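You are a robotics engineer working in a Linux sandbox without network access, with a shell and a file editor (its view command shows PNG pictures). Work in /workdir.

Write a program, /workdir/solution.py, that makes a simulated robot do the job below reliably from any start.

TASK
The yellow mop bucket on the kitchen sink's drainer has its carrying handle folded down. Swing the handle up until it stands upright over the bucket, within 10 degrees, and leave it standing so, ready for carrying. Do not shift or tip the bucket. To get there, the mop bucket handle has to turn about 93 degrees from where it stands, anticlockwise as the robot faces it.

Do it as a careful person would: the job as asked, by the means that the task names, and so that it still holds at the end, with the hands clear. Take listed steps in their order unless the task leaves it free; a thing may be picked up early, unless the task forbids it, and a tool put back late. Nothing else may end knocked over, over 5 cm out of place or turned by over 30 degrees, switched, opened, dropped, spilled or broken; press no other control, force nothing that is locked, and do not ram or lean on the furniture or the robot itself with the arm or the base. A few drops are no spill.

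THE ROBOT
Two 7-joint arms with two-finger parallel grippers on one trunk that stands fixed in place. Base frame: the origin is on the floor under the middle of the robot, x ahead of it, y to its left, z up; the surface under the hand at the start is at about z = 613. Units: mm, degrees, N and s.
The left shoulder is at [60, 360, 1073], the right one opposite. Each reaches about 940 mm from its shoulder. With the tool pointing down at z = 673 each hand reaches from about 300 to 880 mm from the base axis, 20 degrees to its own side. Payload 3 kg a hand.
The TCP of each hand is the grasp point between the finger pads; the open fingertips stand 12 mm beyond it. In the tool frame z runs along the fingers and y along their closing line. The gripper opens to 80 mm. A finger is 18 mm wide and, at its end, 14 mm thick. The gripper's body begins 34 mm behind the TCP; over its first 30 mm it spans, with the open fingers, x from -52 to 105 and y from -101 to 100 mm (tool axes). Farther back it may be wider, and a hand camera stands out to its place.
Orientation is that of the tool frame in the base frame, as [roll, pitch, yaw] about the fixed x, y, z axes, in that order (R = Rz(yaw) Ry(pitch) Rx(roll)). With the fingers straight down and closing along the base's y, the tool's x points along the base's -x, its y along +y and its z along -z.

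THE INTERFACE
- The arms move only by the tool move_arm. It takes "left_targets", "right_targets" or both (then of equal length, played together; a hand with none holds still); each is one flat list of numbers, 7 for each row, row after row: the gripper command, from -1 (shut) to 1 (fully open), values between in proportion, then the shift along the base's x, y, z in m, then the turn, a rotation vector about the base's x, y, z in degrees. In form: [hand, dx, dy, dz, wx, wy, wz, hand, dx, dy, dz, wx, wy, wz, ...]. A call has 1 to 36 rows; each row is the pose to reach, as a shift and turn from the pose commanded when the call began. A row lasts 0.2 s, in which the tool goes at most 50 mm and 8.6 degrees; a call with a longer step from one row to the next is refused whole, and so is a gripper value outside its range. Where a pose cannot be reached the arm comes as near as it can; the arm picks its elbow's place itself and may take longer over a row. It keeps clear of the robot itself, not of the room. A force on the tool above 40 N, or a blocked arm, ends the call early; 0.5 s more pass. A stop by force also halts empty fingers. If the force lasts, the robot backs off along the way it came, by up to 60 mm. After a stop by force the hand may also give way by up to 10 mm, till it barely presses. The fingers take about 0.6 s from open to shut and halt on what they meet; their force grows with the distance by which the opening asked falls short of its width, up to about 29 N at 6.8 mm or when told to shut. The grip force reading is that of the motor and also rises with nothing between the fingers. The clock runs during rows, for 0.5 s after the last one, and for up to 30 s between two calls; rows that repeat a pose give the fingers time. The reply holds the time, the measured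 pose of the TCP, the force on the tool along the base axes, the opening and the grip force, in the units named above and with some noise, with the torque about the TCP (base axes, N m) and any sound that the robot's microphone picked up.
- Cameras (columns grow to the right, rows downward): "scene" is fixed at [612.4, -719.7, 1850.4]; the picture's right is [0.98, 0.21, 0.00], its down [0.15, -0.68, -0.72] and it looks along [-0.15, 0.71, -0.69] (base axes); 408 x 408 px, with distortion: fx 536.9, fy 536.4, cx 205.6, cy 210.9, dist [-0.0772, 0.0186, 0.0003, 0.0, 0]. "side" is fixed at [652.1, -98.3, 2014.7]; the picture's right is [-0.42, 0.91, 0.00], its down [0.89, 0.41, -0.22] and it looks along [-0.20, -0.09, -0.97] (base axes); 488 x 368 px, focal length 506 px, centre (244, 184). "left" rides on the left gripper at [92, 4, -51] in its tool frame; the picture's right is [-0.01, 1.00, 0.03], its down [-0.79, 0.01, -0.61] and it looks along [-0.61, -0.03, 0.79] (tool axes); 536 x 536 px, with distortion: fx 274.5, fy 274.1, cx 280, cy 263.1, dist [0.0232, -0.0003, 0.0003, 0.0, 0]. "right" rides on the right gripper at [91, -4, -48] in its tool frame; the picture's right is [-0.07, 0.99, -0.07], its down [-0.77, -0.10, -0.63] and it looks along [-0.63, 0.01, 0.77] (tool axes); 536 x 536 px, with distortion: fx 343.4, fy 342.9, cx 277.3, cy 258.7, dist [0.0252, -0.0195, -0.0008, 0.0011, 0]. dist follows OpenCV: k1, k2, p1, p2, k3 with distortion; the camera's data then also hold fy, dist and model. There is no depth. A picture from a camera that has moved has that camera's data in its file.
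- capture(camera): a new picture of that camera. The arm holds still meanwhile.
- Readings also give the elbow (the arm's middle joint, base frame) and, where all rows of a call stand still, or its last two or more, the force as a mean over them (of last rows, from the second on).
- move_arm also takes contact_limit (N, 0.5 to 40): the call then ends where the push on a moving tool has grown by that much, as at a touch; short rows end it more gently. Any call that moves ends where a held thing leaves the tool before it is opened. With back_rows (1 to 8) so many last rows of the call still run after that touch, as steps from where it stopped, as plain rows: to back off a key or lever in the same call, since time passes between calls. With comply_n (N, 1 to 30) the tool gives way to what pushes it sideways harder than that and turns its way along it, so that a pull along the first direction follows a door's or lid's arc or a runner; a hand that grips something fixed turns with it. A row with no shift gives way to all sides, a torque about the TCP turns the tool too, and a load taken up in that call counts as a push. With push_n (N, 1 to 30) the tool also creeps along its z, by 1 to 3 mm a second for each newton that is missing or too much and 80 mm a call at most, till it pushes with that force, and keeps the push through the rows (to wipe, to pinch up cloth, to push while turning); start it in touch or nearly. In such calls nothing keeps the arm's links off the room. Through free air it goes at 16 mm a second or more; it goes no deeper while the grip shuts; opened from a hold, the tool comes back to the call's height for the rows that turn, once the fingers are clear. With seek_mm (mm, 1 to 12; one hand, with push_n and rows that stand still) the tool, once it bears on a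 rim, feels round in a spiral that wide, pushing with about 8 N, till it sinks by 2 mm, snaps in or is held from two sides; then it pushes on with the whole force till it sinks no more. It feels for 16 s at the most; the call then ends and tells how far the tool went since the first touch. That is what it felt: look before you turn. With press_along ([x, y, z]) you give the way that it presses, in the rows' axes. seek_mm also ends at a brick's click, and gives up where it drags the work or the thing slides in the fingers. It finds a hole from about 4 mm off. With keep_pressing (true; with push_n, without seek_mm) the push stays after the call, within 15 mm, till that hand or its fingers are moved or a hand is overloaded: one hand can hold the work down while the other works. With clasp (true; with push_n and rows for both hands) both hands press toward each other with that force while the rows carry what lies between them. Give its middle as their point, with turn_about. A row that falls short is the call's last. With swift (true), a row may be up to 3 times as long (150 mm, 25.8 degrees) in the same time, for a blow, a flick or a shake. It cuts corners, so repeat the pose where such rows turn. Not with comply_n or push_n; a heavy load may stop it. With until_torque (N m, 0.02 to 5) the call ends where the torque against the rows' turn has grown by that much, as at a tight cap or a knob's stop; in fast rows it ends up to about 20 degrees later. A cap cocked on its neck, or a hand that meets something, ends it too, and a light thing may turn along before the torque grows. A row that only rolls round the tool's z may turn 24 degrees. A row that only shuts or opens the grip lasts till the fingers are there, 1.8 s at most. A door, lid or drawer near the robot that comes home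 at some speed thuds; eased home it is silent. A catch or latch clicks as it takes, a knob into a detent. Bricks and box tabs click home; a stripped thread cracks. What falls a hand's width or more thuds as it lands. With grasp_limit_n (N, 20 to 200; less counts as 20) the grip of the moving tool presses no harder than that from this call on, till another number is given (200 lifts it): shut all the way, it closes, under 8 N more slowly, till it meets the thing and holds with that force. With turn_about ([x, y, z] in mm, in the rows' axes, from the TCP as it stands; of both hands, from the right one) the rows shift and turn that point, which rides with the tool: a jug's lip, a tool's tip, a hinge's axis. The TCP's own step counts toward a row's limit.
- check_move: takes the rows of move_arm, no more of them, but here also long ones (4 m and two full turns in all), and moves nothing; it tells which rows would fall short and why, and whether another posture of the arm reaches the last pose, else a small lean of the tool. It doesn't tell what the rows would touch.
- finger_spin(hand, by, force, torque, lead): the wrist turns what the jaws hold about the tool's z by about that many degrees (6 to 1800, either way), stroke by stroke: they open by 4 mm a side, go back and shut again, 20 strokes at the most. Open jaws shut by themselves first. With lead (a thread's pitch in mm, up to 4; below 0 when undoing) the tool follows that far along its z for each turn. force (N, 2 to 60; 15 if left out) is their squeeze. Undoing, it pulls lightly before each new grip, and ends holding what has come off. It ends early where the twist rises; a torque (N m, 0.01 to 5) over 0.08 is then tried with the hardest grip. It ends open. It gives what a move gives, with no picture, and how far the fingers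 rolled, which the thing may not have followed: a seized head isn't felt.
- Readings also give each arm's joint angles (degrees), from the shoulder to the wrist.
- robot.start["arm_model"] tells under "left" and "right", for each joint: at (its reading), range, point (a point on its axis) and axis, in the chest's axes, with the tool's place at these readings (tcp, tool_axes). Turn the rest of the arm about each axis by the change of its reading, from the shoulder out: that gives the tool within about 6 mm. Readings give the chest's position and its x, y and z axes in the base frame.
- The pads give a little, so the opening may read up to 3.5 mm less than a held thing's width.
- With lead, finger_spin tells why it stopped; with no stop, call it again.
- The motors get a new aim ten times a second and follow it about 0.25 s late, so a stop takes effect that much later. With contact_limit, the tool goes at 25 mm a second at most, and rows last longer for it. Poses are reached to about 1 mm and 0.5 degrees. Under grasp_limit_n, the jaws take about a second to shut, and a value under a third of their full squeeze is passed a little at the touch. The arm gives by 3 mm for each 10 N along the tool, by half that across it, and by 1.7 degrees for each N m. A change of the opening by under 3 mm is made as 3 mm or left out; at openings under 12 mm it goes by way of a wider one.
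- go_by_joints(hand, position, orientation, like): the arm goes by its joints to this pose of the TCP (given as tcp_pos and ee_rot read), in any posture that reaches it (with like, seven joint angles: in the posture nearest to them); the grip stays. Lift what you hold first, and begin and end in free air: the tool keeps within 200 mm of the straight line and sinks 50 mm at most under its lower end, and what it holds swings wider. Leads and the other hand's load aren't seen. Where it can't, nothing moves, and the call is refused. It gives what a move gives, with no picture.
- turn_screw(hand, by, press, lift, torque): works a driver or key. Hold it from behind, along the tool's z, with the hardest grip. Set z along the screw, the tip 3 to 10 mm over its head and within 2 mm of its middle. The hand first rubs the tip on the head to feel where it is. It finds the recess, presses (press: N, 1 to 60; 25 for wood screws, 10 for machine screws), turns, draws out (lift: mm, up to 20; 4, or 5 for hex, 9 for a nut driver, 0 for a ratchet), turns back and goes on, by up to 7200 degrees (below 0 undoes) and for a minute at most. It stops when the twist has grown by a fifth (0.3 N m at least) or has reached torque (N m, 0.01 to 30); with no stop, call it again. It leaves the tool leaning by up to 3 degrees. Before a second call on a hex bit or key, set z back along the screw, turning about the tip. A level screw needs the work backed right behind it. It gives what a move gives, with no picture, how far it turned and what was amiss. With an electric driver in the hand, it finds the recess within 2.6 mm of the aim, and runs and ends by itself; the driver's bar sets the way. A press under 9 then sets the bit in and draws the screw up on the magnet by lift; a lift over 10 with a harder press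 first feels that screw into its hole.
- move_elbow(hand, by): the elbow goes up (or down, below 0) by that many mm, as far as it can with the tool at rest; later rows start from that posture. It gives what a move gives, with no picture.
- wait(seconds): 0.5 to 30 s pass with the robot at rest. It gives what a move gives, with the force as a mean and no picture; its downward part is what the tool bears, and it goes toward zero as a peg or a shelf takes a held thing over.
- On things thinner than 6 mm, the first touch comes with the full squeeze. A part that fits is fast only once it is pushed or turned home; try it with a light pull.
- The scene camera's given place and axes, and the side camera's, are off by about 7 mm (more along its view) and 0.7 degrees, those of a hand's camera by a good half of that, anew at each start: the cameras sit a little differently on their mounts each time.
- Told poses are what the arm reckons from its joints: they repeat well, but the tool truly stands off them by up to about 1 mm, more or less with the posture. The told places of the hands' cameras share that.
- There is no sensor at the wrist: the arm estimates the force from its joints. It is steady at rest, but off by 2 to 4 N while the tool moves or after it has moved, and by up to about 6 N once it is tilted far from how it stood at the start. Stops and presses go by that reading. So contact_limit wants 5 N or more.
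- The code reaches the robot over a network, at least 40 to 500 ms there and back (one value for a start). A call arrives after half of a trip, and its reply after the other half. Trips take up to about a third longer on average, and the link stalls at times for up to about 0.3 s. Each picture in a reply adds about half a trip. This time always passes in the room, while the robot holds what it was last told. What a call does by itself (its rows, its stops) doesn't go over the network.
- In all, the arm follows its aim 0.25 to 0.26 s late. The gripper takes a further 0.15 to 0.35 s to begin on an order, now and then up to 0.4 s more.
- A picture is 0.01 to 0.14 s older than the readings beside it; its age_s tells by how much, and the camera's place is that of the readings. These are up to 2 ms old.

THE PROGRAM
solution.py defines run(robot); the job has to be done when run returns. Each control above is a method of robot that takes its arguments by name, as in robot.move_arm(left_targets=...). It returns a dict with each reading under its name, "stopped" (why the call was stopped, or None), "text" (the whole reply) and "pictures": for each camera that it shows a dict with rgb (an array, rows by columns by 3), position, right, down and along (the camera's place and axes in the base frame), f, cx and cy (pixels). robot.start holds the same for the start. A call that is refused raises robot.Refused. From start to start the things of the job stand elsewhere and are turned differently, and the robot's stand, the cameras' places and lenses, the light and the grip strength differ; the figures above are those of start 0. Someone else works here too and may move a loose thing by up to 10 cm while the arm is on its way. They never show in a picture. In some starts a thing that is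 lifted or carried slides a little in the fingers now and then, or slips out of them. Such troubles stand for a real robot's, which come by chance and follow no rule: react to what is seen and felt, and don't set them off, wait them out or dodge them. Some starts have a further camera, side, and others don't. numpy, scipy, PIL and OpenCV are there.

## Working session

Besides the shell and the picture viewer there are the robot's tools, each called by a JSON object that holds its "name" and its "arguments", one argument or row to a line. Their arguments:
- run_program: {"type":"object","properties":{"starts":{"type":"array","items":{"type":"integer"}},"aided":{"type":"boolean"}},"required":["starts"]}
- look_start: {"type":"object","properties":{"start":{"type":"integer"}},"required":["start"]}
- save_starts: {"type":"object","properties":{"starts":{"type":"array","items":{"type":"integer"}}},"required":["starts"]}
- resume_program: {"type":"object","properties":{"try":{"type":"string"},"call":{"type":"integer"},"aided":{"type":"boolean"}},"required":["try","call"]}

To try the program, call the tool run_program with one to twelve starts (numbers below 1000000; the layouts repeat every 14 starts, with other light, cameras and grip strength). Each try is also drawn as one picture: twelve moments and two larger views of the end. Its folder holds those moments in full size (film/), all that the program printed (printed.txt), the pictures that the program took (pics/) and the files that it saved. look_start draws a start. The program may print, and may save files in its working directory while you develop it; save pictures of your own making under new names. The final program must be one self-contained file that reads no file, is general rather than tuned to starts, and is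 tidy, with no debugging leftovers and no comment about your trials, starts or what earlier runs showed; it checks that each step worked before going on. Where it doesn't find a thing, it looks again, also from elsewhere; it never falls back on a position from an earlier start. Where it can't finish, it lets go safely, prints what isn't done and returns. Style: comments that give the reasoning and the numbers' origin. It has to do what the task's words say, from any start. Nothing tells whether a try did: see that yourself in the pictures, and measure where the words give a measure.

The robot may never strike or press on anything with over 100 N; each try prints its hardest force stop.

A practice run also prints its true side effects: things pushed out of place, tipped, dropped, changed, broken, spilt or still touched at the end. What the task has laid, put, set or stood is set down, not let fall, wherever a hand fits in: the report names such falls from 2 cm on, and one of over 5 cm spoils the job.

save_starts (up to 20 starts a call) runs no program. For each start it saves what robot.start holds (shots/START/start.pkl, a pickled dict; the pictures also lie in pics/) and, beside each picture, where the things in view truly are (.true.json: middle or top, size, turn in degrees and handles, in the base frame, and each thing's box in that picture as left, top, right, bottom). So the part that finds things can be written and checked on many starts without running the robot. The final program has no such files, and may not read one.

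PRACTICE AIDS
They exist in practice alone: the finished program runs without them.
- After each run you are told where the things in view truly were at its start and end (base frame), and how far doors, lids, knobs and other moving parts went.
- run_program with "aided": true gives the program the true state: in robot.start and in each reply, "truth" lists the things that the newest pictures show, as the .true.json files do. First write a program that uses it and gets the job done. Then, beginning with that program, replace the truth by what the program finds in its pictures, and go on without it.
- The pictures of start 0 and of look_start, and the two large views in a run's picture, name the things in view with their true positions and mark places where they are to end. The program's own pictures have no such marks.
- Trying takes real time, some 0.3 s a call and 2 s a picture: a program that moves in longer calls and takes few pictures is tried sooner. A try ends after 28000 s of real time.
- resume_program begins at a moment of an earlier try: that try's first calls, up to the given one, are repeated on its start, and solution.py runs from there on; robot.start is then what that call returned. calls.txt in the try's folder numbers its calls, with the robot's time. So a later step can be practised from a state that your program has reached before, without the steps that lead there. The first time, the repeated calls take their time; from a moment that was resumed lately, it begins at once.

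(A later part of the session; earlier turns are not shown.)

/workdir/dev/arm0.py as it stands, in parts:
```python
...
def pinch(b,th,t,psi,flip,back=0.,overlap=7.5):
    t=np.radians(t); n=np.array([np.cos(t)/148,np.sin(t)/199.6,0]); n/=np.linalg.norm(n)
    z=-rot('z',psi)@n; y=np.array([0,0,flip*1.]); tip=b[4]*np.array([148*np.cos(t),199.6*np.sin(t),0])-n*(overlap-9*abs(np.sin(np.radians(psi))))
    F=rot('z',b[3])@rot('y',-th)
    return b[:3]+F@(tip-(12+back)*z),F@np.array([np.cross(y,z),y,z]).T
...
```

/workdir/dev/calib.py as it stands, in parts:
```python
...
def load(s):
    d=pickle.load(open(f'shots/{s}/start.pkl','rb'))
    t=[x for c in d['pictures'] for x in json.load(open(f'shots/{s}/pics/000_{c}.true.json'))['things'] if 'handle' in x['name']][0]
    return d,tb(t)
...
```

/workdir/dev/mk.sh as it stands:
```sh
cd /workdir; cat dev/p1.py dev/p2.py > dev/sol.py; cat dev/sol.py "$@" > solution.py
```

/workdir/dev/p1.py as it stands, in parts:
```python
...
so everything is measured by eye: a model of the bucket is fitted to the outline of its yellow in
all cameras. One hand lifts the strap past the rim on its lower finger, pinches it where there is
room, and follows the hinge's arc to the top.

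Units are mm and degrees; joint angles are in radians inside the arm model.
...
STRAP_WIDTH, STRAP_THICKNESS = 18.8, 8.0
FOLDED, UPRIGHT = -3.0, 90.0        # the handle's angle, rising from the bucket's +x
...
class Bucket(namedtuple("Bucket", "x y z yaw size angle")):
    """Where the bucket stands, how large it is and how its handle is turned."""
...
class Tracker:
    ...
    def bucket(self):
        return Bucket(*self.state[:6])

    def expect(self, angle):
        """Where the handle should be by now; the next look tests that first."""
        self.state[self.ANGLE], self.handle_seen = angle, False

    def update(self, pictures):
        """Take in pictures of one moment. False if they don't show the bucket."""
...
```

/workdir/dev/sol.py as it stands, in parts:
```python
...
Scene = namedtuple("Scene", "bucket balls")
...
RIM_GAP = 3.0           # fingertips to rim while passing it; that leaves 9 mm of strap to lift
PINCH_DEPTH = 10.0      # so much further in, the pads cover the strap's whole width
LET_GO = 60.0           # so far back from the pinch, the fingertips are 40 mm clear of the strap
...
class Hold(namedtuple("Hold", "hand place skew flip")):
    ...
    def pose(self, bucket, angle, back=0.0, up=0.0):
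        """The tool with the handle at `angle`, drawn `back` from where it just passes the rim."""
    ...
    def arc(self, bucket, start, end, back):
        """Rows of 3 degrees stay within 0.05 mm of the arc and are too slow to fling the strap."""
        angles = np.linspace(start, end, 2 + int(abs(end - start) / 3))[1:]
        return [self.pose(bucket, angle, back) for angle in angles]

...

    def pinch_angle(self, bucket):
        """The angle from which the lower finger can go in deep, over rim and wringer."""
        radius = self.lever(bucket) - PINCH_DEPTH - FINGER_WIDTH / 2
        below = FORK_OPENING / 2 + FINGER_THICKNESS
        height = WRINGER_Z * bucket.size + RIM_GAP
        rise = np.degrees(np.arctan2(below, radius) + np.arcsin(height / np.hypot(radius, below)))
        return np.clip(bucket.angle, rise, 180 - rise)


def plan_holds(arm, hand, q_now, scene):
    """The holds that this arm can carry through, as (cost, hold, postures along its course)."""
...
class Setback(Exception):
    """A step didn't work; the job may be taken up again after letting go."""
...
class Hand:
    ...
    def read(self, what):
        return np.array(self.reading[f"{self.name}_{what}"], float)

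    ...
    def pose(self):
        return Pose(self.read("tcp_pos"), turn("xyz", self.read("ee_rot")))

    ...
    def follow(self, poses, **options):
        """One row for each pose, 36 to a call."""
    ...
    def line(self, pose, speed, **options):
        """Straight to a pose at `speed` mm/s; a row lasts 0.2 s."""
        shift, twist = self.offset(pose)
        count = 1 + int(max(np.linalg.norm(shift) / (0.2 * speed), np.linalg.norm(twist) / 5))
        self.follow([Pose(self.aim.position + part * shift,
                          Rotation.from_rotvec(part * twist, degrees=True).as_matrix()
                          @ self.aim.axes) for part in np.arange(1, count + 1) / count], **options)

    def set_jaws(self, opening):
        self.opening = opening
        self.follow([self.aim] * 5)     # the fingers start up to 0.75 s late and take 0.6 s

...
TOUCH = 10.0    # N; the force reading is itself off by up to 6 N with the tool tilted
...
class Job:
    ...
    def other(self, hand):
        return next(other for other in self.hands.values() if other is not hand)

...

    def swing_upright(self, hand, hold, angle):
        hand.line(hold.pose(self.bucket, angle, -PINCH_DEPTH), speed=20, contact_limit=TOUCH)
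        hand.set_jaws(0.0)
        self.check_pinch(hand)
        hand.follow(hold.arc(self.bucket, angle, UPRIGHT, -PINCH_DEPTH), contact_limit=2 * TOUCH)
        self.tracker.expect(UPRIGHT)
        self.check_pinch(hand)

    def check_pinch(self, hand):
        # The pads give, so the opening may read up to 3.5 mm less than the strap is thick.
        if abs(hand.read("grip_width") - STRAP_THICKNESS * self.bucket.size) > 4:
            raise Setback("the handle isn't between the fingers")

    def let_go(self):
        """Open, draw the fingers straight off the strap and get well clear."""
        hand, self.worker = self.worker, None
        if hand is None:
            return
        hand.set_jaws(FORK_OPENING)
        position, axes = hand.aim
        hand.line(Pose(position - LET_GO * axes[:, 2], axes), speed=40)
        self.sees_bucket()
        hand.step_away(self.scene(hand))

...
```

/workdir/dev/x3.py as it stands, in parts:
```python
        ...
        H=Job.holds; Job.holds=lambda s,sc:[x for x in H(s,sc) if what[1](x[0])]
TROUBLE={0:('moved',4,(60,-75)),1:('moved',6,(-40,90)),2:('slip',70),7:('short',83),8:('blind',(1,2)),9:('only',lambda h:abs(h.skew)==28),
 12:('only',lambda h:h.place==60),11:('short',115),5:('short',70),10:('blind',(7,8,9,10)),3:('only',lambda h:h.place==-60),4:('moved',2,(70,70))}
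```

```bash
cd /workdir && cut -c1-150 runs/012_start16/log.txt | sed -n '17,60p'; cut -c1-150 runs/011_start2/log.txt | sed -n '18,26p'
```

```text
LOOK True err [0.3, -0.2, 0.1, -0.0, -0.7, 0.2] moved 0.4 handle True 0.5s
  40s move r [450, -107, 1134] F [-0.6, 0.9, 2.1] w 31.7 q [-22, -55, 67, 153, -79, 33, 47]  d [0.0, 0.0, 0.0, 0.0] ang -3.0  
  44s move r [478, -112, 1230] F [0.0, 1.1, 0.1] w 31.9 q [6, -33, 30, 137, -39, 46, -18]  d [0.0, 0.0, 0.0, 0.0] ang 31.8  
LOOK True err [0.3, -0.3, 0.1, -0.0, -0.7, -0.2] moved 0.3 handle True 0.5s
  46s move r [487, -116, 1224] F [0.5, 0.7, 0.0] w 31.9 q [4, -32, 31, 137, -40, 44, -17]  d [0.0, 0.0, 0.0, 0.0] ang 32.0  
  48s move r [487, -116, 1225] F [0.5, 0.6, 0.5] w 7.5 q [4, -32, 31, 137, -40, 44, -17]  d [0.0, 0.0, 0.0, 0.0] ang 36.8  
  51s move r [550, -128, 1273] F [-0.5, 2.4, -2.1] w 7.5 q [9, -10, 20, 104, -15, 76, -46]  d [-2.0, 0.0, 0.0, 0.0] ang 70.8  
  53s move r [550, -128, 1273] F [-1.0, 0.8, -1.4] w 32.6 q [9, -10, 20, 104, -15, 76, -46]  d [-2.0, 0.0, 0.0, 0.0] ang 65.8  
  56s move r [531, -117, 1328] F [-0.7, 0.6, -0.8] w 32.6 q [10, -10, 22, 95, -15, 85, -46]  d [-2.0, 0.0, 0.0, -0.0] ang -3.0  
LOOK True err [1.5, -0.2, 0.3, -0.0, 0.1, 0.0] moved 1.3 handle True 0.4s
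  58s move r [531, -117, 1459] F [-0.2, 2.8, 0.0] w 32.6 q [14, 6, 26, 56, -24, 110, -49]  d [-2.0, 0.0, 0.0, -0.0] ang -3.0  
Setback: emulated slip.
  61s wait r [531, -117, 1458] F [0.2, 2.1, -0.1] w 32.6 q [14, 6, 26, 56, -24, 110, -49]  d [-2.0, 0.0, 0.0, -0.0] ang -3.0  
LOOK True err [1.2, -0.1, 0.3, 0.0, 0.1, 0.0] moved 1.0 handle True 0.5s
  64s move l [482, 108, 1472] F [0.4, -0.6, 0.8] w 80.1 q [36, -12, -9, 79, 12, 92, -42]  d [-2.0, 0.0, 0.0, -0.0] ang -3.0  
LOOK True err [1.2, -0.1, 0.3, 0.1, 0.1, 0.0] moved 0.5 handle True 0.4s
  70s move r [363, -79, 1309] F [0.8, 0.9, 2.9] w 32.6 q [26, -44, 34, 145, -77, 65, 18]  d [-2.0, 0.0, 0.0, -0.0] ang -3.0  
HOLD Hold(hand='right', place=-10, skew=0, flip=-1)
  72s move r [364, -79, 1309] F [0.7, 0.8, 2.9] w 32.6 q [26, -44, 34, 145, -77, 65, 18]  d [-2.0, 0.0, 0.0, -0.0] ang -3.0  
LOOK True err [1.1, 0.1, 0.3, 0.1, 0.1, 0.0] moved 0.7 handle True 0.4s
  77s move r [383, -84, 1210] F [2.2, -1.0, 2.4] w 32.6 q [22, -38, 39, 152, -82, 65, 33]  d [-2.0, 0.0, 0.0, -0.0] ang -3.0  
LOOK True err [1.1, 0.1, 0.3, 0.1, 0.1, 0.0] moved 0.6 handle True 0.5s
  82s move r [402, -91, 1132] F [2.0, 1.3, 2.2] w 32.6 q [17, -28, 45, 154, -87, 69, 46]  d [-2.0, 0.0, 0.0, -0.0] ang -3.0  
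LOOK True err [1.0, 0.2, 0.3, 0.2, 0.1, 0.3] moved 1.0 handle True 0.4s
  85s move r [430, -101, 1134] F [0.8, 1.1, 1.8] w 32.6 q [14, -26, 43, 153, -92, 67, 48]  d [-2.0, 0.0, 0.0, -0.0] ang -3.0  
LOOK True err [1.0, 0.3, 0.3, 0.2, 0.1, 0.1] moved 0.6 handle True 0.4s
  87s move r [449, -107, 1134] F [0.0, 1.1, 0.7] w 32.6 q [12, -24, 42, 152, -96, 66, 48]  d [-2.0, 0.0, 0.0, -0.0] ang -3.0  
  92s move r [477, -112, 1231] F [-0.2, 0.1, -0.3] w 32.6 q [24, -29, 16, 136, -50, 52, -10]  d [-2.0, 0.0, 0.0, 0.0] ang 31.8  
LOOK True err [0.9, 0.1, 0.3, 0.1, 0.0, -0.2] moved 0.3 handle True 0.5s
  94s move r [485, -116, 1225] F [-1.5, 0.7, -0.2] w 32.6 q [24, -28, 15, 136, -51, 51, -10]  d [-2.0, 0.0, 0.0, 0.0] ang 32.0  
  96s move r [485, -116, 1225] F [-1.3, 0.6, 0.3] w 7.5 q [24, -28, 15, 136, -51, 51, -10]  d [-2.0, 0.0, 0.0, 0.0] ang 37.0  
  101s move r [596, -136, 1280] F [-1.9, 0.0, -2.7] w 7.5 q [24, 10, 1, 74, -6, 100, -55]  d [-3.0, 1.0, 0.0, 0.0] ang 90.8  
  103s move r [595, -137, 1281] F [-1.1, 0.0, 0.0] w 32.6 q [24, 10, 1, 74, -6, 101, -55]  d [-3.0, 1.0, 0.0, 0.0] ang 90.8  
  105s move r [596, -129, 1341] F [0.1, 1.5, -1.2] w 32.6 q [25, 18, 1, 52, -7, 114, -56]  d [-3.0, 1.0, 0.0, 0.0] ang 90.8  
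LOOK True err [1.4, -0.7, 0.4, 0.0, -0.2, -0.3] moved 1.4 handle True 0.5s
  108s move r [522, -204, 1415] F [-1.3, 2.4, -1.3] w 32.6 q [22, 4, 0, 59, -7, 120, -60]  d [-3.0, 1.0, 0.0, 0.0] ang 90.8  
  111s wait r [521, -204, 1416] F [-1.0, 2.3, -0.8] w 32.6 q [22, 4, 0, 59, -7, 120, -60]  d [-3.0, 1.0, 0.0, 0.0] ang 90.8  
LOOK True err [1.0, -0.6, 0.4, -0.1, -0.2, -0.1] moved 0.9 handle True 0.5s
Done: the handle stands 0.7 degrees off upright.
  50s move r [449, -107, 1133] F [-1.2, -0.4, 1.1] w 32.3 q [-22, -56, 67, 153, -78, 33, 47]  d [0.0, 0.0, 0.0, 0.0] ang -3.0  
  55s move r [477, -112, 1230] F [-0.7, -0.4, 1.4] w 32.3 q [5, -33, 31, 137, -39, 46, -17]  d [0.0, 0.0, 0.0, 0.0] ang 31.2  
LOOK True err [-0.3, 0.1, -0.2, 0.0, 0.0, 0.0] moved 0.3 handle True 0.5s
  58s move r [485, -115, 1224] F [-1.1, -1.3, 0.4] w 32.3 q [4, -32, 31, 137, -40, 44, -16]  d [0.0, 0.0, 0.0, 0.0] ang 31.3  
  60s move r [485, -115, 1224] F [-0.9, -1.3, 0.9] w 7.5 q [4, -32, 31, 137, -40, 44, -16]  d [0.0, 0.0, 0.0, 0.0] ang 36.2  
  66s move r [595, -137, 1281] F [-3.8, 1.5, 3.5] w 7.5 q [8, 10, 19, 74, -9, 101, -53]  d [-1.0, 0.0, 0.0, 0.0] ang 90.2  
  68s move r [596, -137, 1281] F [-3.0, 0.8, 0.3] w 32.3 q [8, 10, 19, 74, -9, 101, -53]  d [-1.0, 0.0, 0.0, 0.0] ang 90.6  
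  70s move r [597, -129, 1340] F [-1.5, -0.1, 0.7] w 32.3 q [12, 19, 20, 52, -13, 114, -52]  d [-1.0, 0.0, 0.0, 0.0] ang 90.6  
LOOK True err [-0.4, 0.2, 0.2, 0.1, 0.3, -0.3] moved 1.9 handle True 0.5s
```

View /workdir/runs/012_start16/film.png

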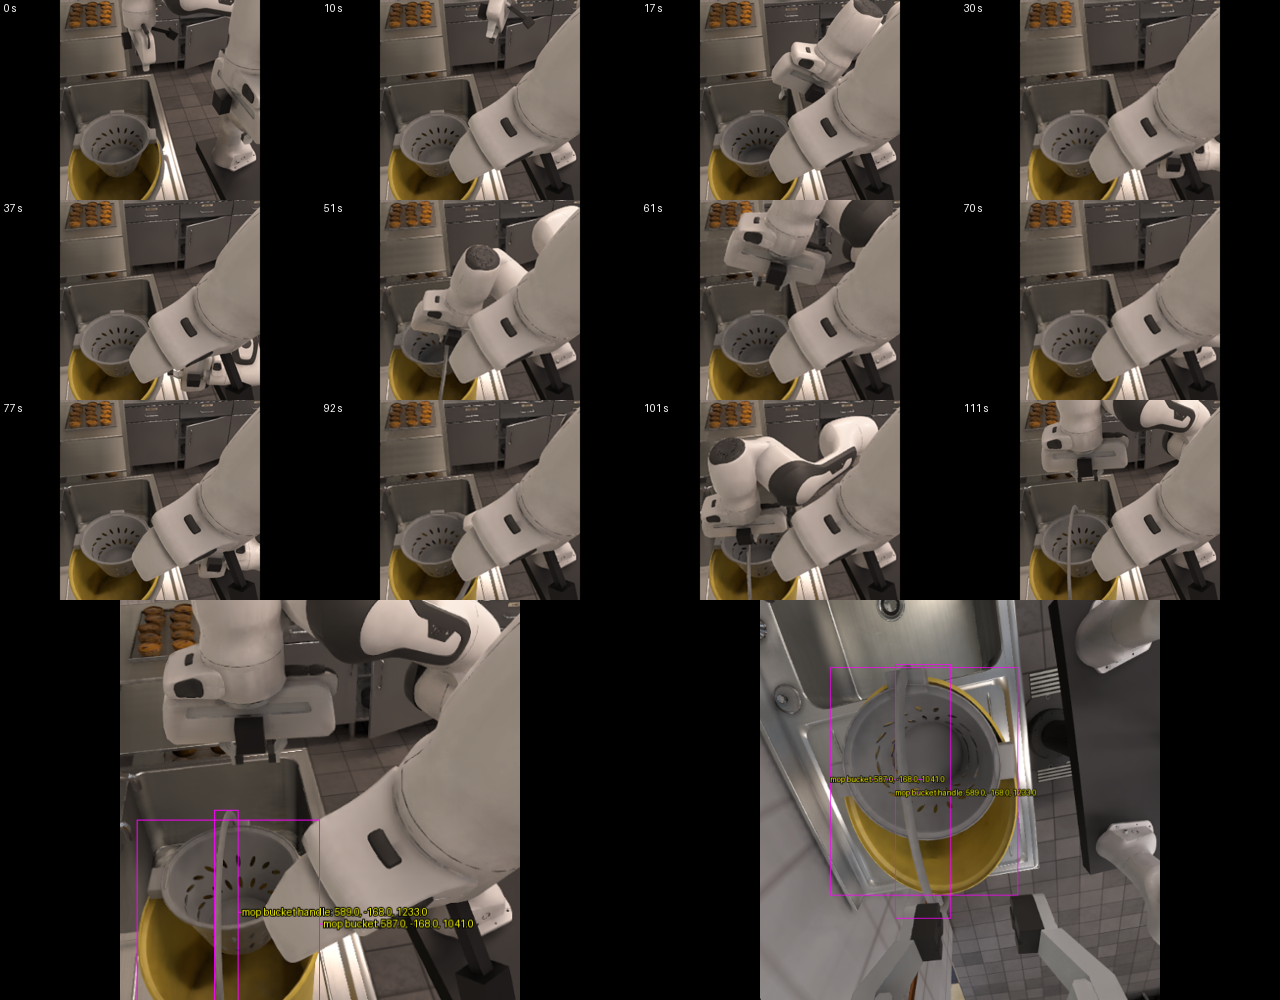

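```bash
cd /workdir && python3 - <<'E'
def rep(a,b,n=1):
    global p
    assert p.count(a)==n,(a,p.count(a))
    p=p.replace(a,b)
def between(a,b,new):
    global p
    i=p.index(a); j=p.index(b,i); p=p[:i]+new+p[j:]
p=open('dev/p1.py').read()
rep('''all cameras. One hand lifts the strap past the rim on its lower finger, pinches it where there is
room, and follows the hinge's arc to the top.
''','''all cameras. One hand lifts the strap past the rim on its lower finger, takes it deeper between
the jaws, follows the hinge's arc and sets it upright with a pinch. The other hand's camera watches.
''')
rep('''        """Where the handle should be by now; the next look tests that first."""
        self.state[self.ANGLE], self.handle_seen = angle, False
''','''        """Where a hand should have put the handle; the next look tests that first."""
        self.state[self.ANGLE], self.handle_seen = angle, False
        self.covariance[self.SLIDING, self.SLIDING] += 1.0  # the touch may have cost a millimetre
''')
open('dev/p1.py','w').write(p)
p=open('dev/p2.py').read()
between('    def swing_upright(','    def let_go(','''    def swing_upright(self, hand, hold, angle):
        """Take the strap deep between the jaws, lead it to the top and centre it with a pinch.

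        The jaws stay open on the way, since shut they would drag the bucket by any error of the arc.
        """
        hand.line(hold.pose(self.bucket, angle, -FULL_DEPTH), speed=20, contact_limit=TOUCH)
        hand.follow(hold.arc(self.bucket, angle, UPRIGHT, -FULL_DEPTH), contact_limit=TOUCH)
        hand.set_jaws(0.0)
        # The pads give, so the opening may read up to 3.5 mm less than the strap is thick.
        if abs(hand.read("grip_width") - STRAP_THICKNESS * self.bucket.size) > 4:
            raise Setback("the handle isn't between the fingers")
        self.tracker.expect(UPRIGHT)

''')
p=p.replace('PINCH_DEPTH = 10.0      #','FULL_DEPTH = 10.0       #').replace('PINCH_DEPTH','FULL_DEPTH').replace('pinch_angle','clear_angle')
open('dev/p2.py','w').write(p)
p=open('dev/x3.py').read().replace('PINCH_DEPTH','FULL_DEPTH')
p=p[:p.index('TROUBLE={')]+'''TROUBLE={k:('none',) for k in range(14)}
TROUBLE.update({11:('only',lambda h:abs(h.skew)==28),1:('only',lambda h:h.place<=-52),7:('short',83),5:('only',lambda h:abs(h.skew)==28)})
'''
open('dev/x3.py','w').write(p)
E
bash dev/mk.sh dev/wrap.py dev/x3.py
cat > dev/dbg.py <<'E'
import sys,time; sys.path.insert(0,'dev')
from calib import load
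from sol import *
import types
for s in range(14):
    d,b=load(s); b=Bucket(*b); J=Job(types.SimpleNamespace(start=d)); J.tracker.state[:6]=b; t=time.time()
    P=sorted([p for h in J.hands.values() for p in plan_holds(h.arm,h.name,h.joints,Scene(b,J.other(h).arm.column))])
    print(s,len(P),'skew28:',sum(abs(p[1].skew)==28 for p in P),'<=-52',sum(p[1].place<=-52 for p in P),[(round(p[0]),*p[1]) for p in P[:3]],round(time.time()-t,1))
E
OMP_NUM_THREADS=1 python3 dev/dbg.py
```

```text
0 45 skew28: 8 <=-52 13 [(57, 'left', -30, 0, 1), (57, 'left', -37, 0, 1), (58, 'left', -45, 0, 1)] 1.4
1 34 skew28: 2 <=-52 11 [(39, 'right', -20, 0, 1), (45, 'right', -30, 0, 1), (48, 'right', -10, -14, 1)] 1.3
2 15 skew28: 0 <=-52 5 [(61, 'right', -10, 0, -1), (67, 'right', -20, 14, -1), (73, 'right', 0, 0, -1)] 1.3
3 31 skew28: 3 <=-52 0 [(38, 'right', -10, 0, 1), (40, 'right', -20, 0, 1), (43, 'right', -30, 0, 1)] 1.4
4 39 skew28: 8 <=-52 16 [(55, 'left', -45, 0, 1), (58, 'left', -37, 0, 1), (62, 'left', -37, -14, 1)] 1.3
5 17 skew28: 0 <=-52 0 [(47, 'left', 38, 0, -1), (51, 'left', 45, 0, -1), (57, 'left', 38, 14, -1)] 1.3
6 4 skew28: 0 <=-52 0 [(54, 'right', 38, 0, -1), (59, 'right', 38, -14, -1), (65, 'right', 45, -14, -1)] 1.4
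7 27 skew28: 2 <=-52 6 [(45, 'left', -30, 0, 1), (50, 'left', -37, 0, 1), (54, 'left', -20, 0, 1)] 1.4
8 30 skew28: 5 <=-52 5 [(59, 'left', -10, 0, 1), (66, 'right', 0, 0, -1), (70, 'left', 0, -14, 1)] 1.4
9 8 skew28: 0 <=-52 0 [(52, 'right', 38, 0, -1), (57, 'right', 38, -14, -1), (63, 'right', 45, -14, -1)] 1.3
10 23 skew28: 1 <=-52 0 [(50, 'right', 38, 0, -1), (54, 'right', 45, 0, -1), (57, 'right', 38, 0, 1)] 1.4
11 51 skew28: 10 <=-52 10 [(37, 'right', -10, 0, 1), (39, 'right', -20, 0, 1), (42, 'right', -30, 0, 1)] 1.3
12 29 skew28: 4 <=-52 0 [(46, 'left', 38, 0, -1), (50, 'left', 0, 14, -1), (50, 'left', 45, 0, -1)] 1.4
13 13 skew28: 0 <=-52 0 [(51, 'left', 45, 0, -1), (56, 'left', 38, 14, -1), (57, 'left', 52, 0, -1)] 1.3
```

```bash
cd /workdir && cat dev/mk.sh && cat dev/p1.py
```

```text
cd /workdir; cat dev/p1.py dev/p2.py > dev/sol.py; cat dev/sol.py "$@" > solution.py
"""Swing the mop bucket's carrying handle upright without moving the bucket.

The handle is a flat strap, hinged on the long axis of the oval bucket. Folded, it lies under the
rim and sticks out only 12 mm past it. The bucket slides at forces too small for the arm to feel,
so everything is measured by eye: a model of the bucket is fitted to the outline of its yellow in
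all cameras. One hand lifts the strap past the rim on its lower finger, takes it deeper between
the jaws, follows the hinge's arc and sets it upright with a pinch. The other hand's camera watches.

Units are mm and degrees; joint angles are in radians inside the arm model.
"""
from collections import namedtuple
from itertools import combinations, product

import cv2
import numpy as np
from scipy import ndimage, optimize
from scipy.spatial.distance import cdist
from scipy.spatial.transform import Rotation

HANDS = ("left", "right")
UP = np.array([0.0, 0.0, 1.0])


def unit(v):
    return v / np.linalg.norm(v, axis=-1, keepdims=True)


def turn(axis, degrees):
    return Rotation.from_euler(axis, degrees, degrees=True).as_matrix()


# ---------------------------------------------------------------------------------------------
# The bucket's shape
#
# Its frame has the origin in the middle of the hinge axis, y along that axis toward the wringer
# and z up. The figures are proportions measured from pictures, given for a bucket 371 mm long;
# the size of the one at hand is fitted.
# ---------------------------------------------------------------------------------------------

OVAL = 1.35                         # length over width, the same at every height
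RIM = 137.6                         # half width of the rim
FOOT_Z, RIM_Z, WRINGER_Z = -243.0, 22.5, 43.9
WRINGER_Y, WRINGER_RADIUS = 64.2, 110.7
STRAP = np.array([140.4, 192.0])    # half axes of the strap's middle line
STRAP_WIDTH, STRAP_THICKNESS = 18.8, 8.0
FOLDED, UPRIGHT = -3.0, 90.0        # the handle's angle, rising from the bucket's +x
BODY, WRINGER, HANDLE = range(3)


class Bucket(namedtuple("Bucket", "x y z yaw size angle")):
    """Where the bucket stands, how large it is and how its handle is turned."""

    @property
    def pivot(self):
        return np.array(self[:3])

    def frame(self, angle=0.0):
        """Axes of the bucket, or of its handle when that is at the given angle."""
        return turn("z", self.yaw) @ turn("y", -angle)

    def place(self, points, angle=0.0):
        return self.pivot + self.size * points @ self.frame(angle).T


def rings(profile, count, stretch=1.0, y=0.0):
    """A (radius, z) profile swept round z: count x len(profile) x 3."""
    t = np.linspace(0, 2 * np.pi, count, endpoint=False)[:, None]
    radius, z = np.array(profile, float).T
    return np.stack([radius * np.cos(t), y + stretch * radius * np.sin(t), z + 0 * t], -1)


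def strap_points(outward, across, count=61):
    """A cross-section, given as offsets from the middle line, swept along the strap."""
    t = np.linspace(-np.pi / 2, np.pi / 2, count)[:, None]
    return np.stack([(STRAP[0] + outward) * np.cos(t), (STRAP[1] + outward) * np.sin(t),
                     across + 0 * t], -1)


class Mesh:
    """Bucket, wringer and handle as outward-facing quads."""

    def __init__(self):
        body = [(1, FOOT_Z), (110.6, FOOT_Z), *np.linspace((113.8, -239.8), (130, 14.4), 13),
                (RIM, 14.4), (RIM, 18.7), (133.8, RIM_Z), (132.1, RIM_Z), (110, -235), (1, -235)]
        wringer = [(1, -85), *np.linspace((63.8, -85), (102.7, 41), 5),
                   (WRINGER_RADIUS, 41), (WRINGER_RADIUS, WRINGER_Z), (1, WRINGER_Z)]
        clips = [((100, 40, 14), (128.6, 88.4, 41.7)), ((-128.6, 40, 14), (-100, 88.4, 41.7)),
                 ((-24.2, 165, 14), (24.2, 185.8, 41.7))]
        strap = strap_points(STRAP_WIDTH / 2 * np.array([1, 0.39, -0.39, -1, -0.39, 0.39]),
                             STRAP_THICKNESS / 2 * np.array([0, 1, 1, 0, -1, -1]))
        pieces = [(BODY, *self.tube(rings(body, 72, stretch=OVAL))),
                  (WRINGER, *self.tube(rings(wringer, 48, y=WRINGER_Y))),
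                  *[(WRINGER, *self.box(*clip)) for clip in clips],
                  (HANDLE, *self.tube(strap, closed=False))]
        first = np.cumsum([0] + [len(points) for _, points, _ in pieces])
        self.points = np.vstack([points for _, points, _ in pieces])
        self.part = np.concatenate([[part] * len(points) for part, points, _ in pieces])
        self.quads = np.vstack([quads + n for (_, _, quads), n in zip(pieces, first)])
        face = {(a, b): f for f, quad in enumerate(self.quads.tolist())
                for a, b in zip(quad, quad[1:] + quad[:1])}
        # Each row: the edge's two ends, its own face and the face across it.
        edges = np.array([(a, b, f, face[b, a]) for (a, b), f in face.items() if (b, a) in face])
        # No use for measuring: the strap at its lugs, which aren't modelled, and the wringer's
        # lower part, which is tinted yellow by the light inside the bucket.
        vague = (((self.part == HANDLE) & (self.points[:, 0] < 25))
                 | ((self.part == WRINGER) & (self.points[:, 2] < -60)))
        self.edges = edges[~vague[edges[:, :2]].any(1)]

    @staticmethod
    def tube(grid, closed=True):
        i = np.arange(grid.size // 3).reshape(grid.shape[:2])
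        quads = np.stack([np.roll(i, by, (0, 1)) for by in (0, (-1, 0), -1, (0, -1))], -1)
        return grid.reshape(-1, 3), (quads if closed else quads[:-1]).reshape(-1, 4)

    @staticmethod
    def box(low, high):
        corners = [[(low, high)[k >> i & 1][i] for i in range(3)] for k in range(8)]
        return np.array(corners, float), np.array(quads)

    def placed(self, bucket, which=slice(None)):
        points = self.points[which]
        return np.where((self.part[which] == HANDLE)[..., None],
                        bucket.place(points, bucket.angle), bucket.place(points))


MESH = Mesh()


# ---------------------------------------------------------------------------------------------
# Seeing
# ---------------------------------------------------------------------------------------------

YELLOW = 0.3    # saturation: the bucket has 0.4 to 0.7, its mirror image in the steel about 0.2

Outline = namedtuple("Outline", "ends part normal px_per_mm found matched refuted")


class View:
    """One picture with its camera. `error` is that camera's mounting error, shift and turn."""

    def __init__(self, name, picture, white=None):
        self.name, self.picture = name, picture
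        self.position = np.array(picture["position"], float)
        self.axes = np.array([picture["right"], picture["down"], picture["along"]], float).T
        # The offsets of a few grey levels keep the grain of dark pixels from passing as colour.
        rgb = cv2.GaussianBlur(np.asarray(picture["rgb"], np.float32), (0, 0), 0.6) + 3
        self.white = self.colour_cast(rgb) if white is None else white
        red, green, blue = (rgb / self.white).transpose(2, 0, 1)
        self.chroma = np.minimum(red, green) - blue
        self.yellow = self.chroma / (np.minimum(red, green) + 4)

    @staticmethod
    def colour_cast(rgb):
        """The kitchen is mostly steel and grey tiles, so its pale pixels show the cast."""
        top = rgb.max(2)
        pale = rgb[(rgb.min(2) > 0.6 * top) & (top > 30) & (top < 245)]
        return np.median(pale / pale.mean(1, keepdims=True), 0) if len(pale) else np.ones(3)

    def local(self, points, error):
        mount = Rotation.from_rotvec(error[3:], degrees=True).as_matrix()
        return ((points - self.position) @ self.axes - error[:3]) @ mount

    def pixels(self, local):
        """Array coordinates (a pixel's middle is a whole number) of points in the camera frame."""
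        c = self.picture
        k1, k2, p1, p2, k3 = c.get("dist", np.zeros(5))
        x, y = local[..., 0] / local[..., 2], local[..., 1] / local[..., 2]
        r2 = np.minimum(x * x + y * y, 2.0)     # the lens model doesn't hold outside the picture
        gain = 1 + r2 * (k1 + r2 * (k2 + r2 * k3))
        u = x * gain + 2 * p1 * x * y + p2 * (r2 + 2 * x * x)
        v = y * gain + 2 * p2 * x * y + p1 * (r2 + 2 * y * y)
        return np.stack([c["cx"] + c["f"] * u, c["cy"] + c.get("fy", c["f"]) * v], -1) - 0.5

    def yellow_ray(self):
        """Direction to the middle of the largest yellow patch, or None."""
        patches, _ = ndimage.label(ndimage.binary_opening(self.yellow > YELLOW, iterations=4))
        areas = np.bincount(patches.ravel(), minlength=2)[1:]
        if areas.max() < 400:
            return None
        row, column = ndimage.center_of_mass(patches == areas.argmax() + 1)
        c = self.picture
        return unit(self.axes @ [column - c["cx"], row - c["cy"], c["f"]])

    def expected_edges(self, points):
        """The mesh edges that part yellow from not yellow here, with normals out of the yellow."""
        q = points[MESH.quads]
        front = (np.cross(q[:, 2] - q[:, 0], q[:, 3] - q[:, 1]) * q.mean(1)).sum(1) < 0
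        ends = MESH.edges[front[MESH.edges[:, 2]] & ~front[MESH.edges[:, 3]], :2]
        ends = ends[(points[ends, 2] > 20).all(1)]
        px = self.pixels(points[ends].mean(1))
        ends = ends[((px > 4) & (px < np.array(self.yellow.shape[::-1]) - 5)).all(1)]
        middle = points[ends].mean(1)
        ray = middle / middle[:, 2:]
        normal = unit(np.cross(points[ends[:, 0]], points[ends[:, 1]]) * [1, 1, 0])

        # A ray meets a triangle if it is a positive mix of the corners; the mix sums to 1 / depth.
        triangles = np.vstack([MESH.quads[front][:, :3], MESH.quads[front][:, [0, 2, 3]]])
        corners = points[triangles]
        cofactors = np.cross(np.roll(corners, -1, 1), np.roll(corners, -2, 1))
        volume = (cofactors[:, 0] * corners[:, 0]).sum(1) - 1e-9
        inverse = (cofactors / volume[:, None, None]).astype(np.float32).transpose(1, 2, 0)
        part = MESH.part[triangles[:, 0]]

        def cast(offset_px, solid=True):
            """Whether it is yellow so far outside each edge, and 1 / depth there."""
            mix = (ray + offset_px * normal / self.picture["f"]).astype(np.float32) @ inverse
            nearness = np.where((mix.min(0) >= 0) & solid, mix.sum(0), 0)
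            return (nearness.max(1) > 0) & (part[nearness.argmax(1)] == BODY), nearness.max(1)

        # Both colours have to be wider than the pictures' blur of about 2.5 px.
        own = MESH.part[ends[:, 0]] == BODY
        behind, nearness = cast(0.2)
        clear = ((behind != own) & (nearness * middle[:, 2] < 1)
                 & (cast(2.5)[0] != own) & (cast(-2.5)[0] == own))
        # An edge of the strap proves nothing where the yellow would end within 7 mm anyway.
        covered, _ = cast(-2.5 - 7 * self.picture["f"] / middle[:, 2:], solid=part != HANDLE)
        clear &= covered | (MESH.part[ends[:, 0]] != HANDLE)
        return ends[clear], (normal[:, :2] * np.where(own, 1, -1)[:, None])[clear]

    def outline(self, bucket, error, reach_mm):
        """Search across each expected edge for the place where the yellow really ends."""
        points = self.local(MESH.placed(bucket), error)
        ends, normal = self.expected_edges(points)
        middle = points[ends].mean(1)
        px, px_per_mm = self.pixels(middle), self.picture["f"] / middle[:, 2]
        reach = np.clip(reach_mm * px_per_mm, 2.5, 30)[:, None]
        along = np.arange(-33, 33.1, 0.5)
        probes = (px[:, None] + along[:, None] * normal[:, None]).transpose(2, 0, 1)[::-1]
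        yellow, chroma = (ndimage.map_coordinates(image, probes, order=1, mode="nearest")
                          for image in (self.yellow, self.chroma))
        # Saturation tells the edge from mere shading; it falls by 0.13 or more within 3 px.
        drop = np.minimum(np.roll(yellow, 3, 1), 0.5) - np.maximum(np.roll(yellow, -3, 1), 0)
        peaks = ((drop > 0.13) & (drop >= ndimage.maximum_filter1d(drop, 7, axis=1))
                 & (np.abs(along) <= reach))
        best = along[np.argmax(peaks * drop / (1 + 2 * (along / reach) ** 2), 1)]
        # Chroma mixes linearly under blur, so its steepest fall gives the fraction of a pixel.
        fall = np.maximum(-ndimage.gaussian_filter1d(chroma, 1.0, axis=1, order=1), 0)
        weight = fall ** 3 * (np.abs(along - best[:, None]) <= 2.5)
        offset = (weight * along).sum(1) / (weight.sum(1) + 1e-12)
        matched = peaks.any(1) & weight.any(1)
        # A missing edge may be hidden by an arm, but yellow on its far side proves it wrong.
        refuted = ~matched & (yellow[:, np.searchsorted(along, 2.0)] > YELLOW)
        return Outline(ends, MESH.part[ends[:, 0]], normal, px_per_mm,
                       px + offset[:, None] * normal, matched, refuted)

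    def misfit(self, outline, bucket, error):
        """Pixels from the model's edges to the found ones."""
        px = self.pixels(self.local(MESH.placed(bucket, outline.ends).mean(1), error))
        return ((outline.found - px) * outline.normal).sum(1)


def rough_places(views):
    """Guesses at the bucket, best first, from how its silhouette covers the yellow pixels."""
    shrink = 4
    hull = rings([(113.8, FOOT_Z), (RIM, RIM_Z)], 20, stretch=OVAL).reshape(-1, 3)
    wringer = rings([(WRINGER_RADIUS, WRINGER_Z)], 20, y=WRINGER_Y).reshape(-1, 3)
    # Covering a grey pixel costs less than covering a yellow one earns: it may be a finger.
    gains = [np.where(v.yellow[::shrink, ::shrink] > YELLOW, 1.0, -0.6) for v in views]

    def cost(place):
        bucket, total = Bucket(*place, FOLDED), 0.0
        points = bucket.place(np.vstack([hull, wringer]))
        for view, gain in zip(views, gains):
            local = (points - view.position) @ view.axes
            local[:, 2] = np.maximum(local[:, 2], 30)
            px = np.round(view.pixels(local) * 16 / shrink).astype(np.int32)
            mask = np.zeros(gain.shape, np.uint8)
            cv2.fillConvexPoly(mask, cv2.convexHull(px[:len(hull)]), 1, shift=4)
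            cv2.fillConvexPoly(mask, cv2.convexHull(px[len(hull):]), 0, shift=4)
            total += gain[mask > 0].sum()
        return 5000 * (bucket.size - 1) ** 2 - total    # sizes differ by some percent only

    rays = [(v.position, v.yellow_ray()) for v in views]
    seeds = []
    for pair in combinations([(eye, ray) for eye, ray in rays if ray is not None], 2):
        across = [(np.eye(3) - np.outer(ray, ray), eye) for eye, ray in pair]
        crossing = np.linalg.pinv(sum(a for a, _ in across)) @ sum(a @ eye for a, eye in across)
        # The middle of the yellow lies about a third of the way down the bucket, and up to
        # half its width aside where the wringer or a picture's border hides a part.
        seeds += [crossing + (dx, dy, -FOOT_Z / 3) for dx, dy in product((-90, 0, 90), repeat=2)]
    if not seeds:
        return []

    def descend(place):
        simplex = np.vstack([place, place + np.diag([40, 40, 40, 20, 0.05])])
        return optimize.minimize(cost, place, method="Nelder-Mead", options={
            "initial_simplex": simplex, "xatol": 1.0, "fatol": 5.0, "maxfev": 250}).x

    places = [descend(min((np.r_[seed, yaw, 1.0] for seed in seeds), key=cost))
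              for yaw in range(0, 360, 40)]
    places = [descend(place) for place in sorted(places, key=cost)[:3]]
    return [Bucket(*place, FOLDED) for place in sorted(places, key=cost)]


Fit = namedtuple("Fit", "state covariance sound handle_votes")


class Tracker:
    """Kalman filter over the bucket (first six states) and each camera's mounting error.

    The errors are several mm, more than the strap allows; views from differently turned hand
    poses tell them apart from the bucket's place.
    """
    SLIDING = [0, 1, 3]     # x, y and yaw change when someone moves the bucket
    ANGLE = 5
    ENOUGH_VOTES = 8        # edge pieces of about 9 mm each that confirm the handle

    def __init__(self, cameras):
        self.slot = {name: slice(6 + 6 * i, 12 + 6 * i) for i, name in enumerate(cameras)}
        # The robot's data: fixed cameras are off by 7 mm (more along the view) and 0.7 degrees
        # in all, those on the hands by a good half of that.
        spread = [1000, 1000, 1000, 360, 0.1, 30]
        for name in cameras:
            spread += [2.2, 2.2, 4, 0.25, 0.25, 0.25] if name in HANDS else [4, 4, 8, 0.4, 0.4, 0.4]
        self.state = np.zeros(len(spread))
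        self.state[:6] = Bucket(0, 0, 0, 0, 1.0, FOLDED)
        self.covariance = np.diag(np.square(spread))
        self.white = {}
        self.known = self.handle_seen = False
        self.moved = 0.0    # how far the bucket's outline has gone since the look before

    @property
    def bucket(self):
        return Bucket(*self.state[:6])

    def expect(self, angle):
        """Where a hand should have put the handle; the next look tests that first."""
        self.state[self.ANGLE], self.handle_seen = angle, False
        self.covariance[self.SLIDING, self.SLIDING] += 1.0  # the touch may have cost a millimetre

    def update(self, pictures):
        """Take in pictures of one moment. False if they don't show the bucket."""
        views = [View(name, picture, self.white.get(name)) for name, picture in pictures.items()]
        self.white.update({view.name: view.white for view in views})
        for guess in self.guesses(views):
            fit = self.fit(views, guess, 100.0, (25, 20, 15, 10, 6, 4), with_handle=False)
            if fit.sound:
                break
        else:
            return False
        self.moved = self.slide(fit) if self.known else 0.0
        # Under 2 mm a shift is the noise of one look, and the earlier looks still count.
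        slack = 0.1 if self.known and self.moved < 2.0 else 100.0
        fit.state[self.ANGLE] = self.handle_angle(views, fit.state)
        fit = self.fit(views, fit.state, slack, (7, 4, 2.5, 2.5), with_handle=True)
        self.handle_seen = fit.handle_votes >= self.ENOUGH_VOTES
        # A few stray edges must not turn a handle that is hidden behind the bucket.
        angle = (fit.state if self.handle_seen else self.state)[self.ANGLE]
        fit.state[self.ANGLE] = np.clip(angle, FOLDED, 180 - FOLDED)
        self.state, self.covariance, self.known = fit.state, fit.covariance, True
        return True

    def guesses(self, views):
        """States to start a fit from, likeliest first."""
        if self.known:
            yield self.state
        for bucket in rough_places(views):
            guess = self.state.copy()
            taken = self.SLIDING if self.known else slice(0, 5)
            guess[taken] = np.array(bucket)[taken]
            guess[3] = self.state[3] + (guess[3] - self.state[3] + 180) % 360 - 180
            yield guess
        if self.known:
            # Someone may have moved it by 100 mm, and a fit finds it from about 35 mm off.
            for shift in sorted(product(range(-100, 101, 50), repeat=2), key=np.linalg.norm)[1:]:
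                yield self.state + np.pad(shift, (0, len(self.state) - 2))

    def prior(self, slack):
        """Information matrix of the earlier looks, if the bucket may have slid by slack mm."""
        drift = np.zeros(len(self.state))
        drift[self.SLIDING] = slack, slack, np.degrees(slack / RIM)
        drift[self.ANGLE] = 90.0
        return np.linalg.inv(self.covariance + np.diag(drift ** 2)), drift

    def slide(self, fit):
        """The part of a loose fit's change that errors of the cameras don't explain."""
        information, drift = self.prior(100.0)
        dx, dy, yaw = (drift ** 2 * (information @ (fit.state - self.state)))[self.SLIDING]
        return np.linalg.norm([dx, dy, np.radians(yaw) * RIM])

    def fit(self, views, state, slack, reaches, with_handle):
        """Gauss-Newton steps, searching ever more narrowly for the edges."""
        prior, _ = self.prior(slack)
        for reach in reaches:
            information, pull = prior.copy(), prior @ (self.state - state)
            support, votes = [], 0
            for view in views:
                used = np.r_[0:6, self.slot[view.name]]
                now = state[used]
                edges = view.outline(Bucket(*now[:6]), now[6:], reach)
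                misfit, *nudged = (view.misfit(edges, Bucket(*s[:6]), s[6:])
                                   for s in (now, *(now + 1e-3 * np.eye(12))))
                slope = (misfit - np.array(nudged)) / 1e-3
                # An edge is good to 0.7 px and the shape to 0.5 mm; outliers are weighted down.
                outlier = np.maximum(0.6, reach * edges.px_per_mm / 4)
                weight = (edges.matched & ((edges.part != HANDLE) | with_handle)) / (
                    (0.7 ** 2 + (0.5 * edges.px_per_mm) ** 2) * (1 + (misfit / outlier) ** 2))
                information[np.ix_(used, used)] += (slope * weight) @ slope.T
                pull[used] += (slope * weight) @ misfit
                close = edges.matched & (np.abs(misfit) < 1.5 * np.maximum(1, edges.px_per_mm))
                fixed = edges.part != HANDLE
                # A view agrees if a third of the outline shows and three quarters of that fits.
                shown = (edges.matched | edges.refuted)[fixed].sum()
                if close[fixed].sum() >= max(15, fixed.sum() / 3, 0.75 * shown):
                    support.append(close[fixed].sum())
                votes += close[~fixed].sum() - 2 * edges.refuted[~fixed].sum()
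            state = state + np.linalg.solve(information, pull)
        # A whole outline has about 90 pieces. Height and size take two views; after that, one does.
        sound = sum(support) >= 50 and (self.known or len(support) >= 2)
        return Fit(state, np.linalg.inv(information), sound, votes)

    def handle_angle(self, views, state):
        """The expected angle if the pictures bear it out, else the best of the whole swing."""
        def votes(angle):
            bucket, yes, no = Bucket(*state[:5], angle), 0, 0
            for view in views:
                edges = view.outline(bucket, state[self.slot[view.name]], 5.0)
                yes += edges.matched[edges.part == HANDLE].sum()
                no += edges.refuted[edges.part == HANDLE].sum()
            return yes - 2 * no

        expected = state[self.ANGLE]
        support = votes(expected)
        if support >= 2 * self.ENOUGH_VOTES:
            return expected
        # Steps of 3 degrees leave the strap within the 5 mm that are searched.
        best, angle = max((votes(a), a) for a in np.arange(FOLDED, 181 - FOLDED, 3.0))
        return angle if best >= support + self.ENOUGH_VOTES else expected
```

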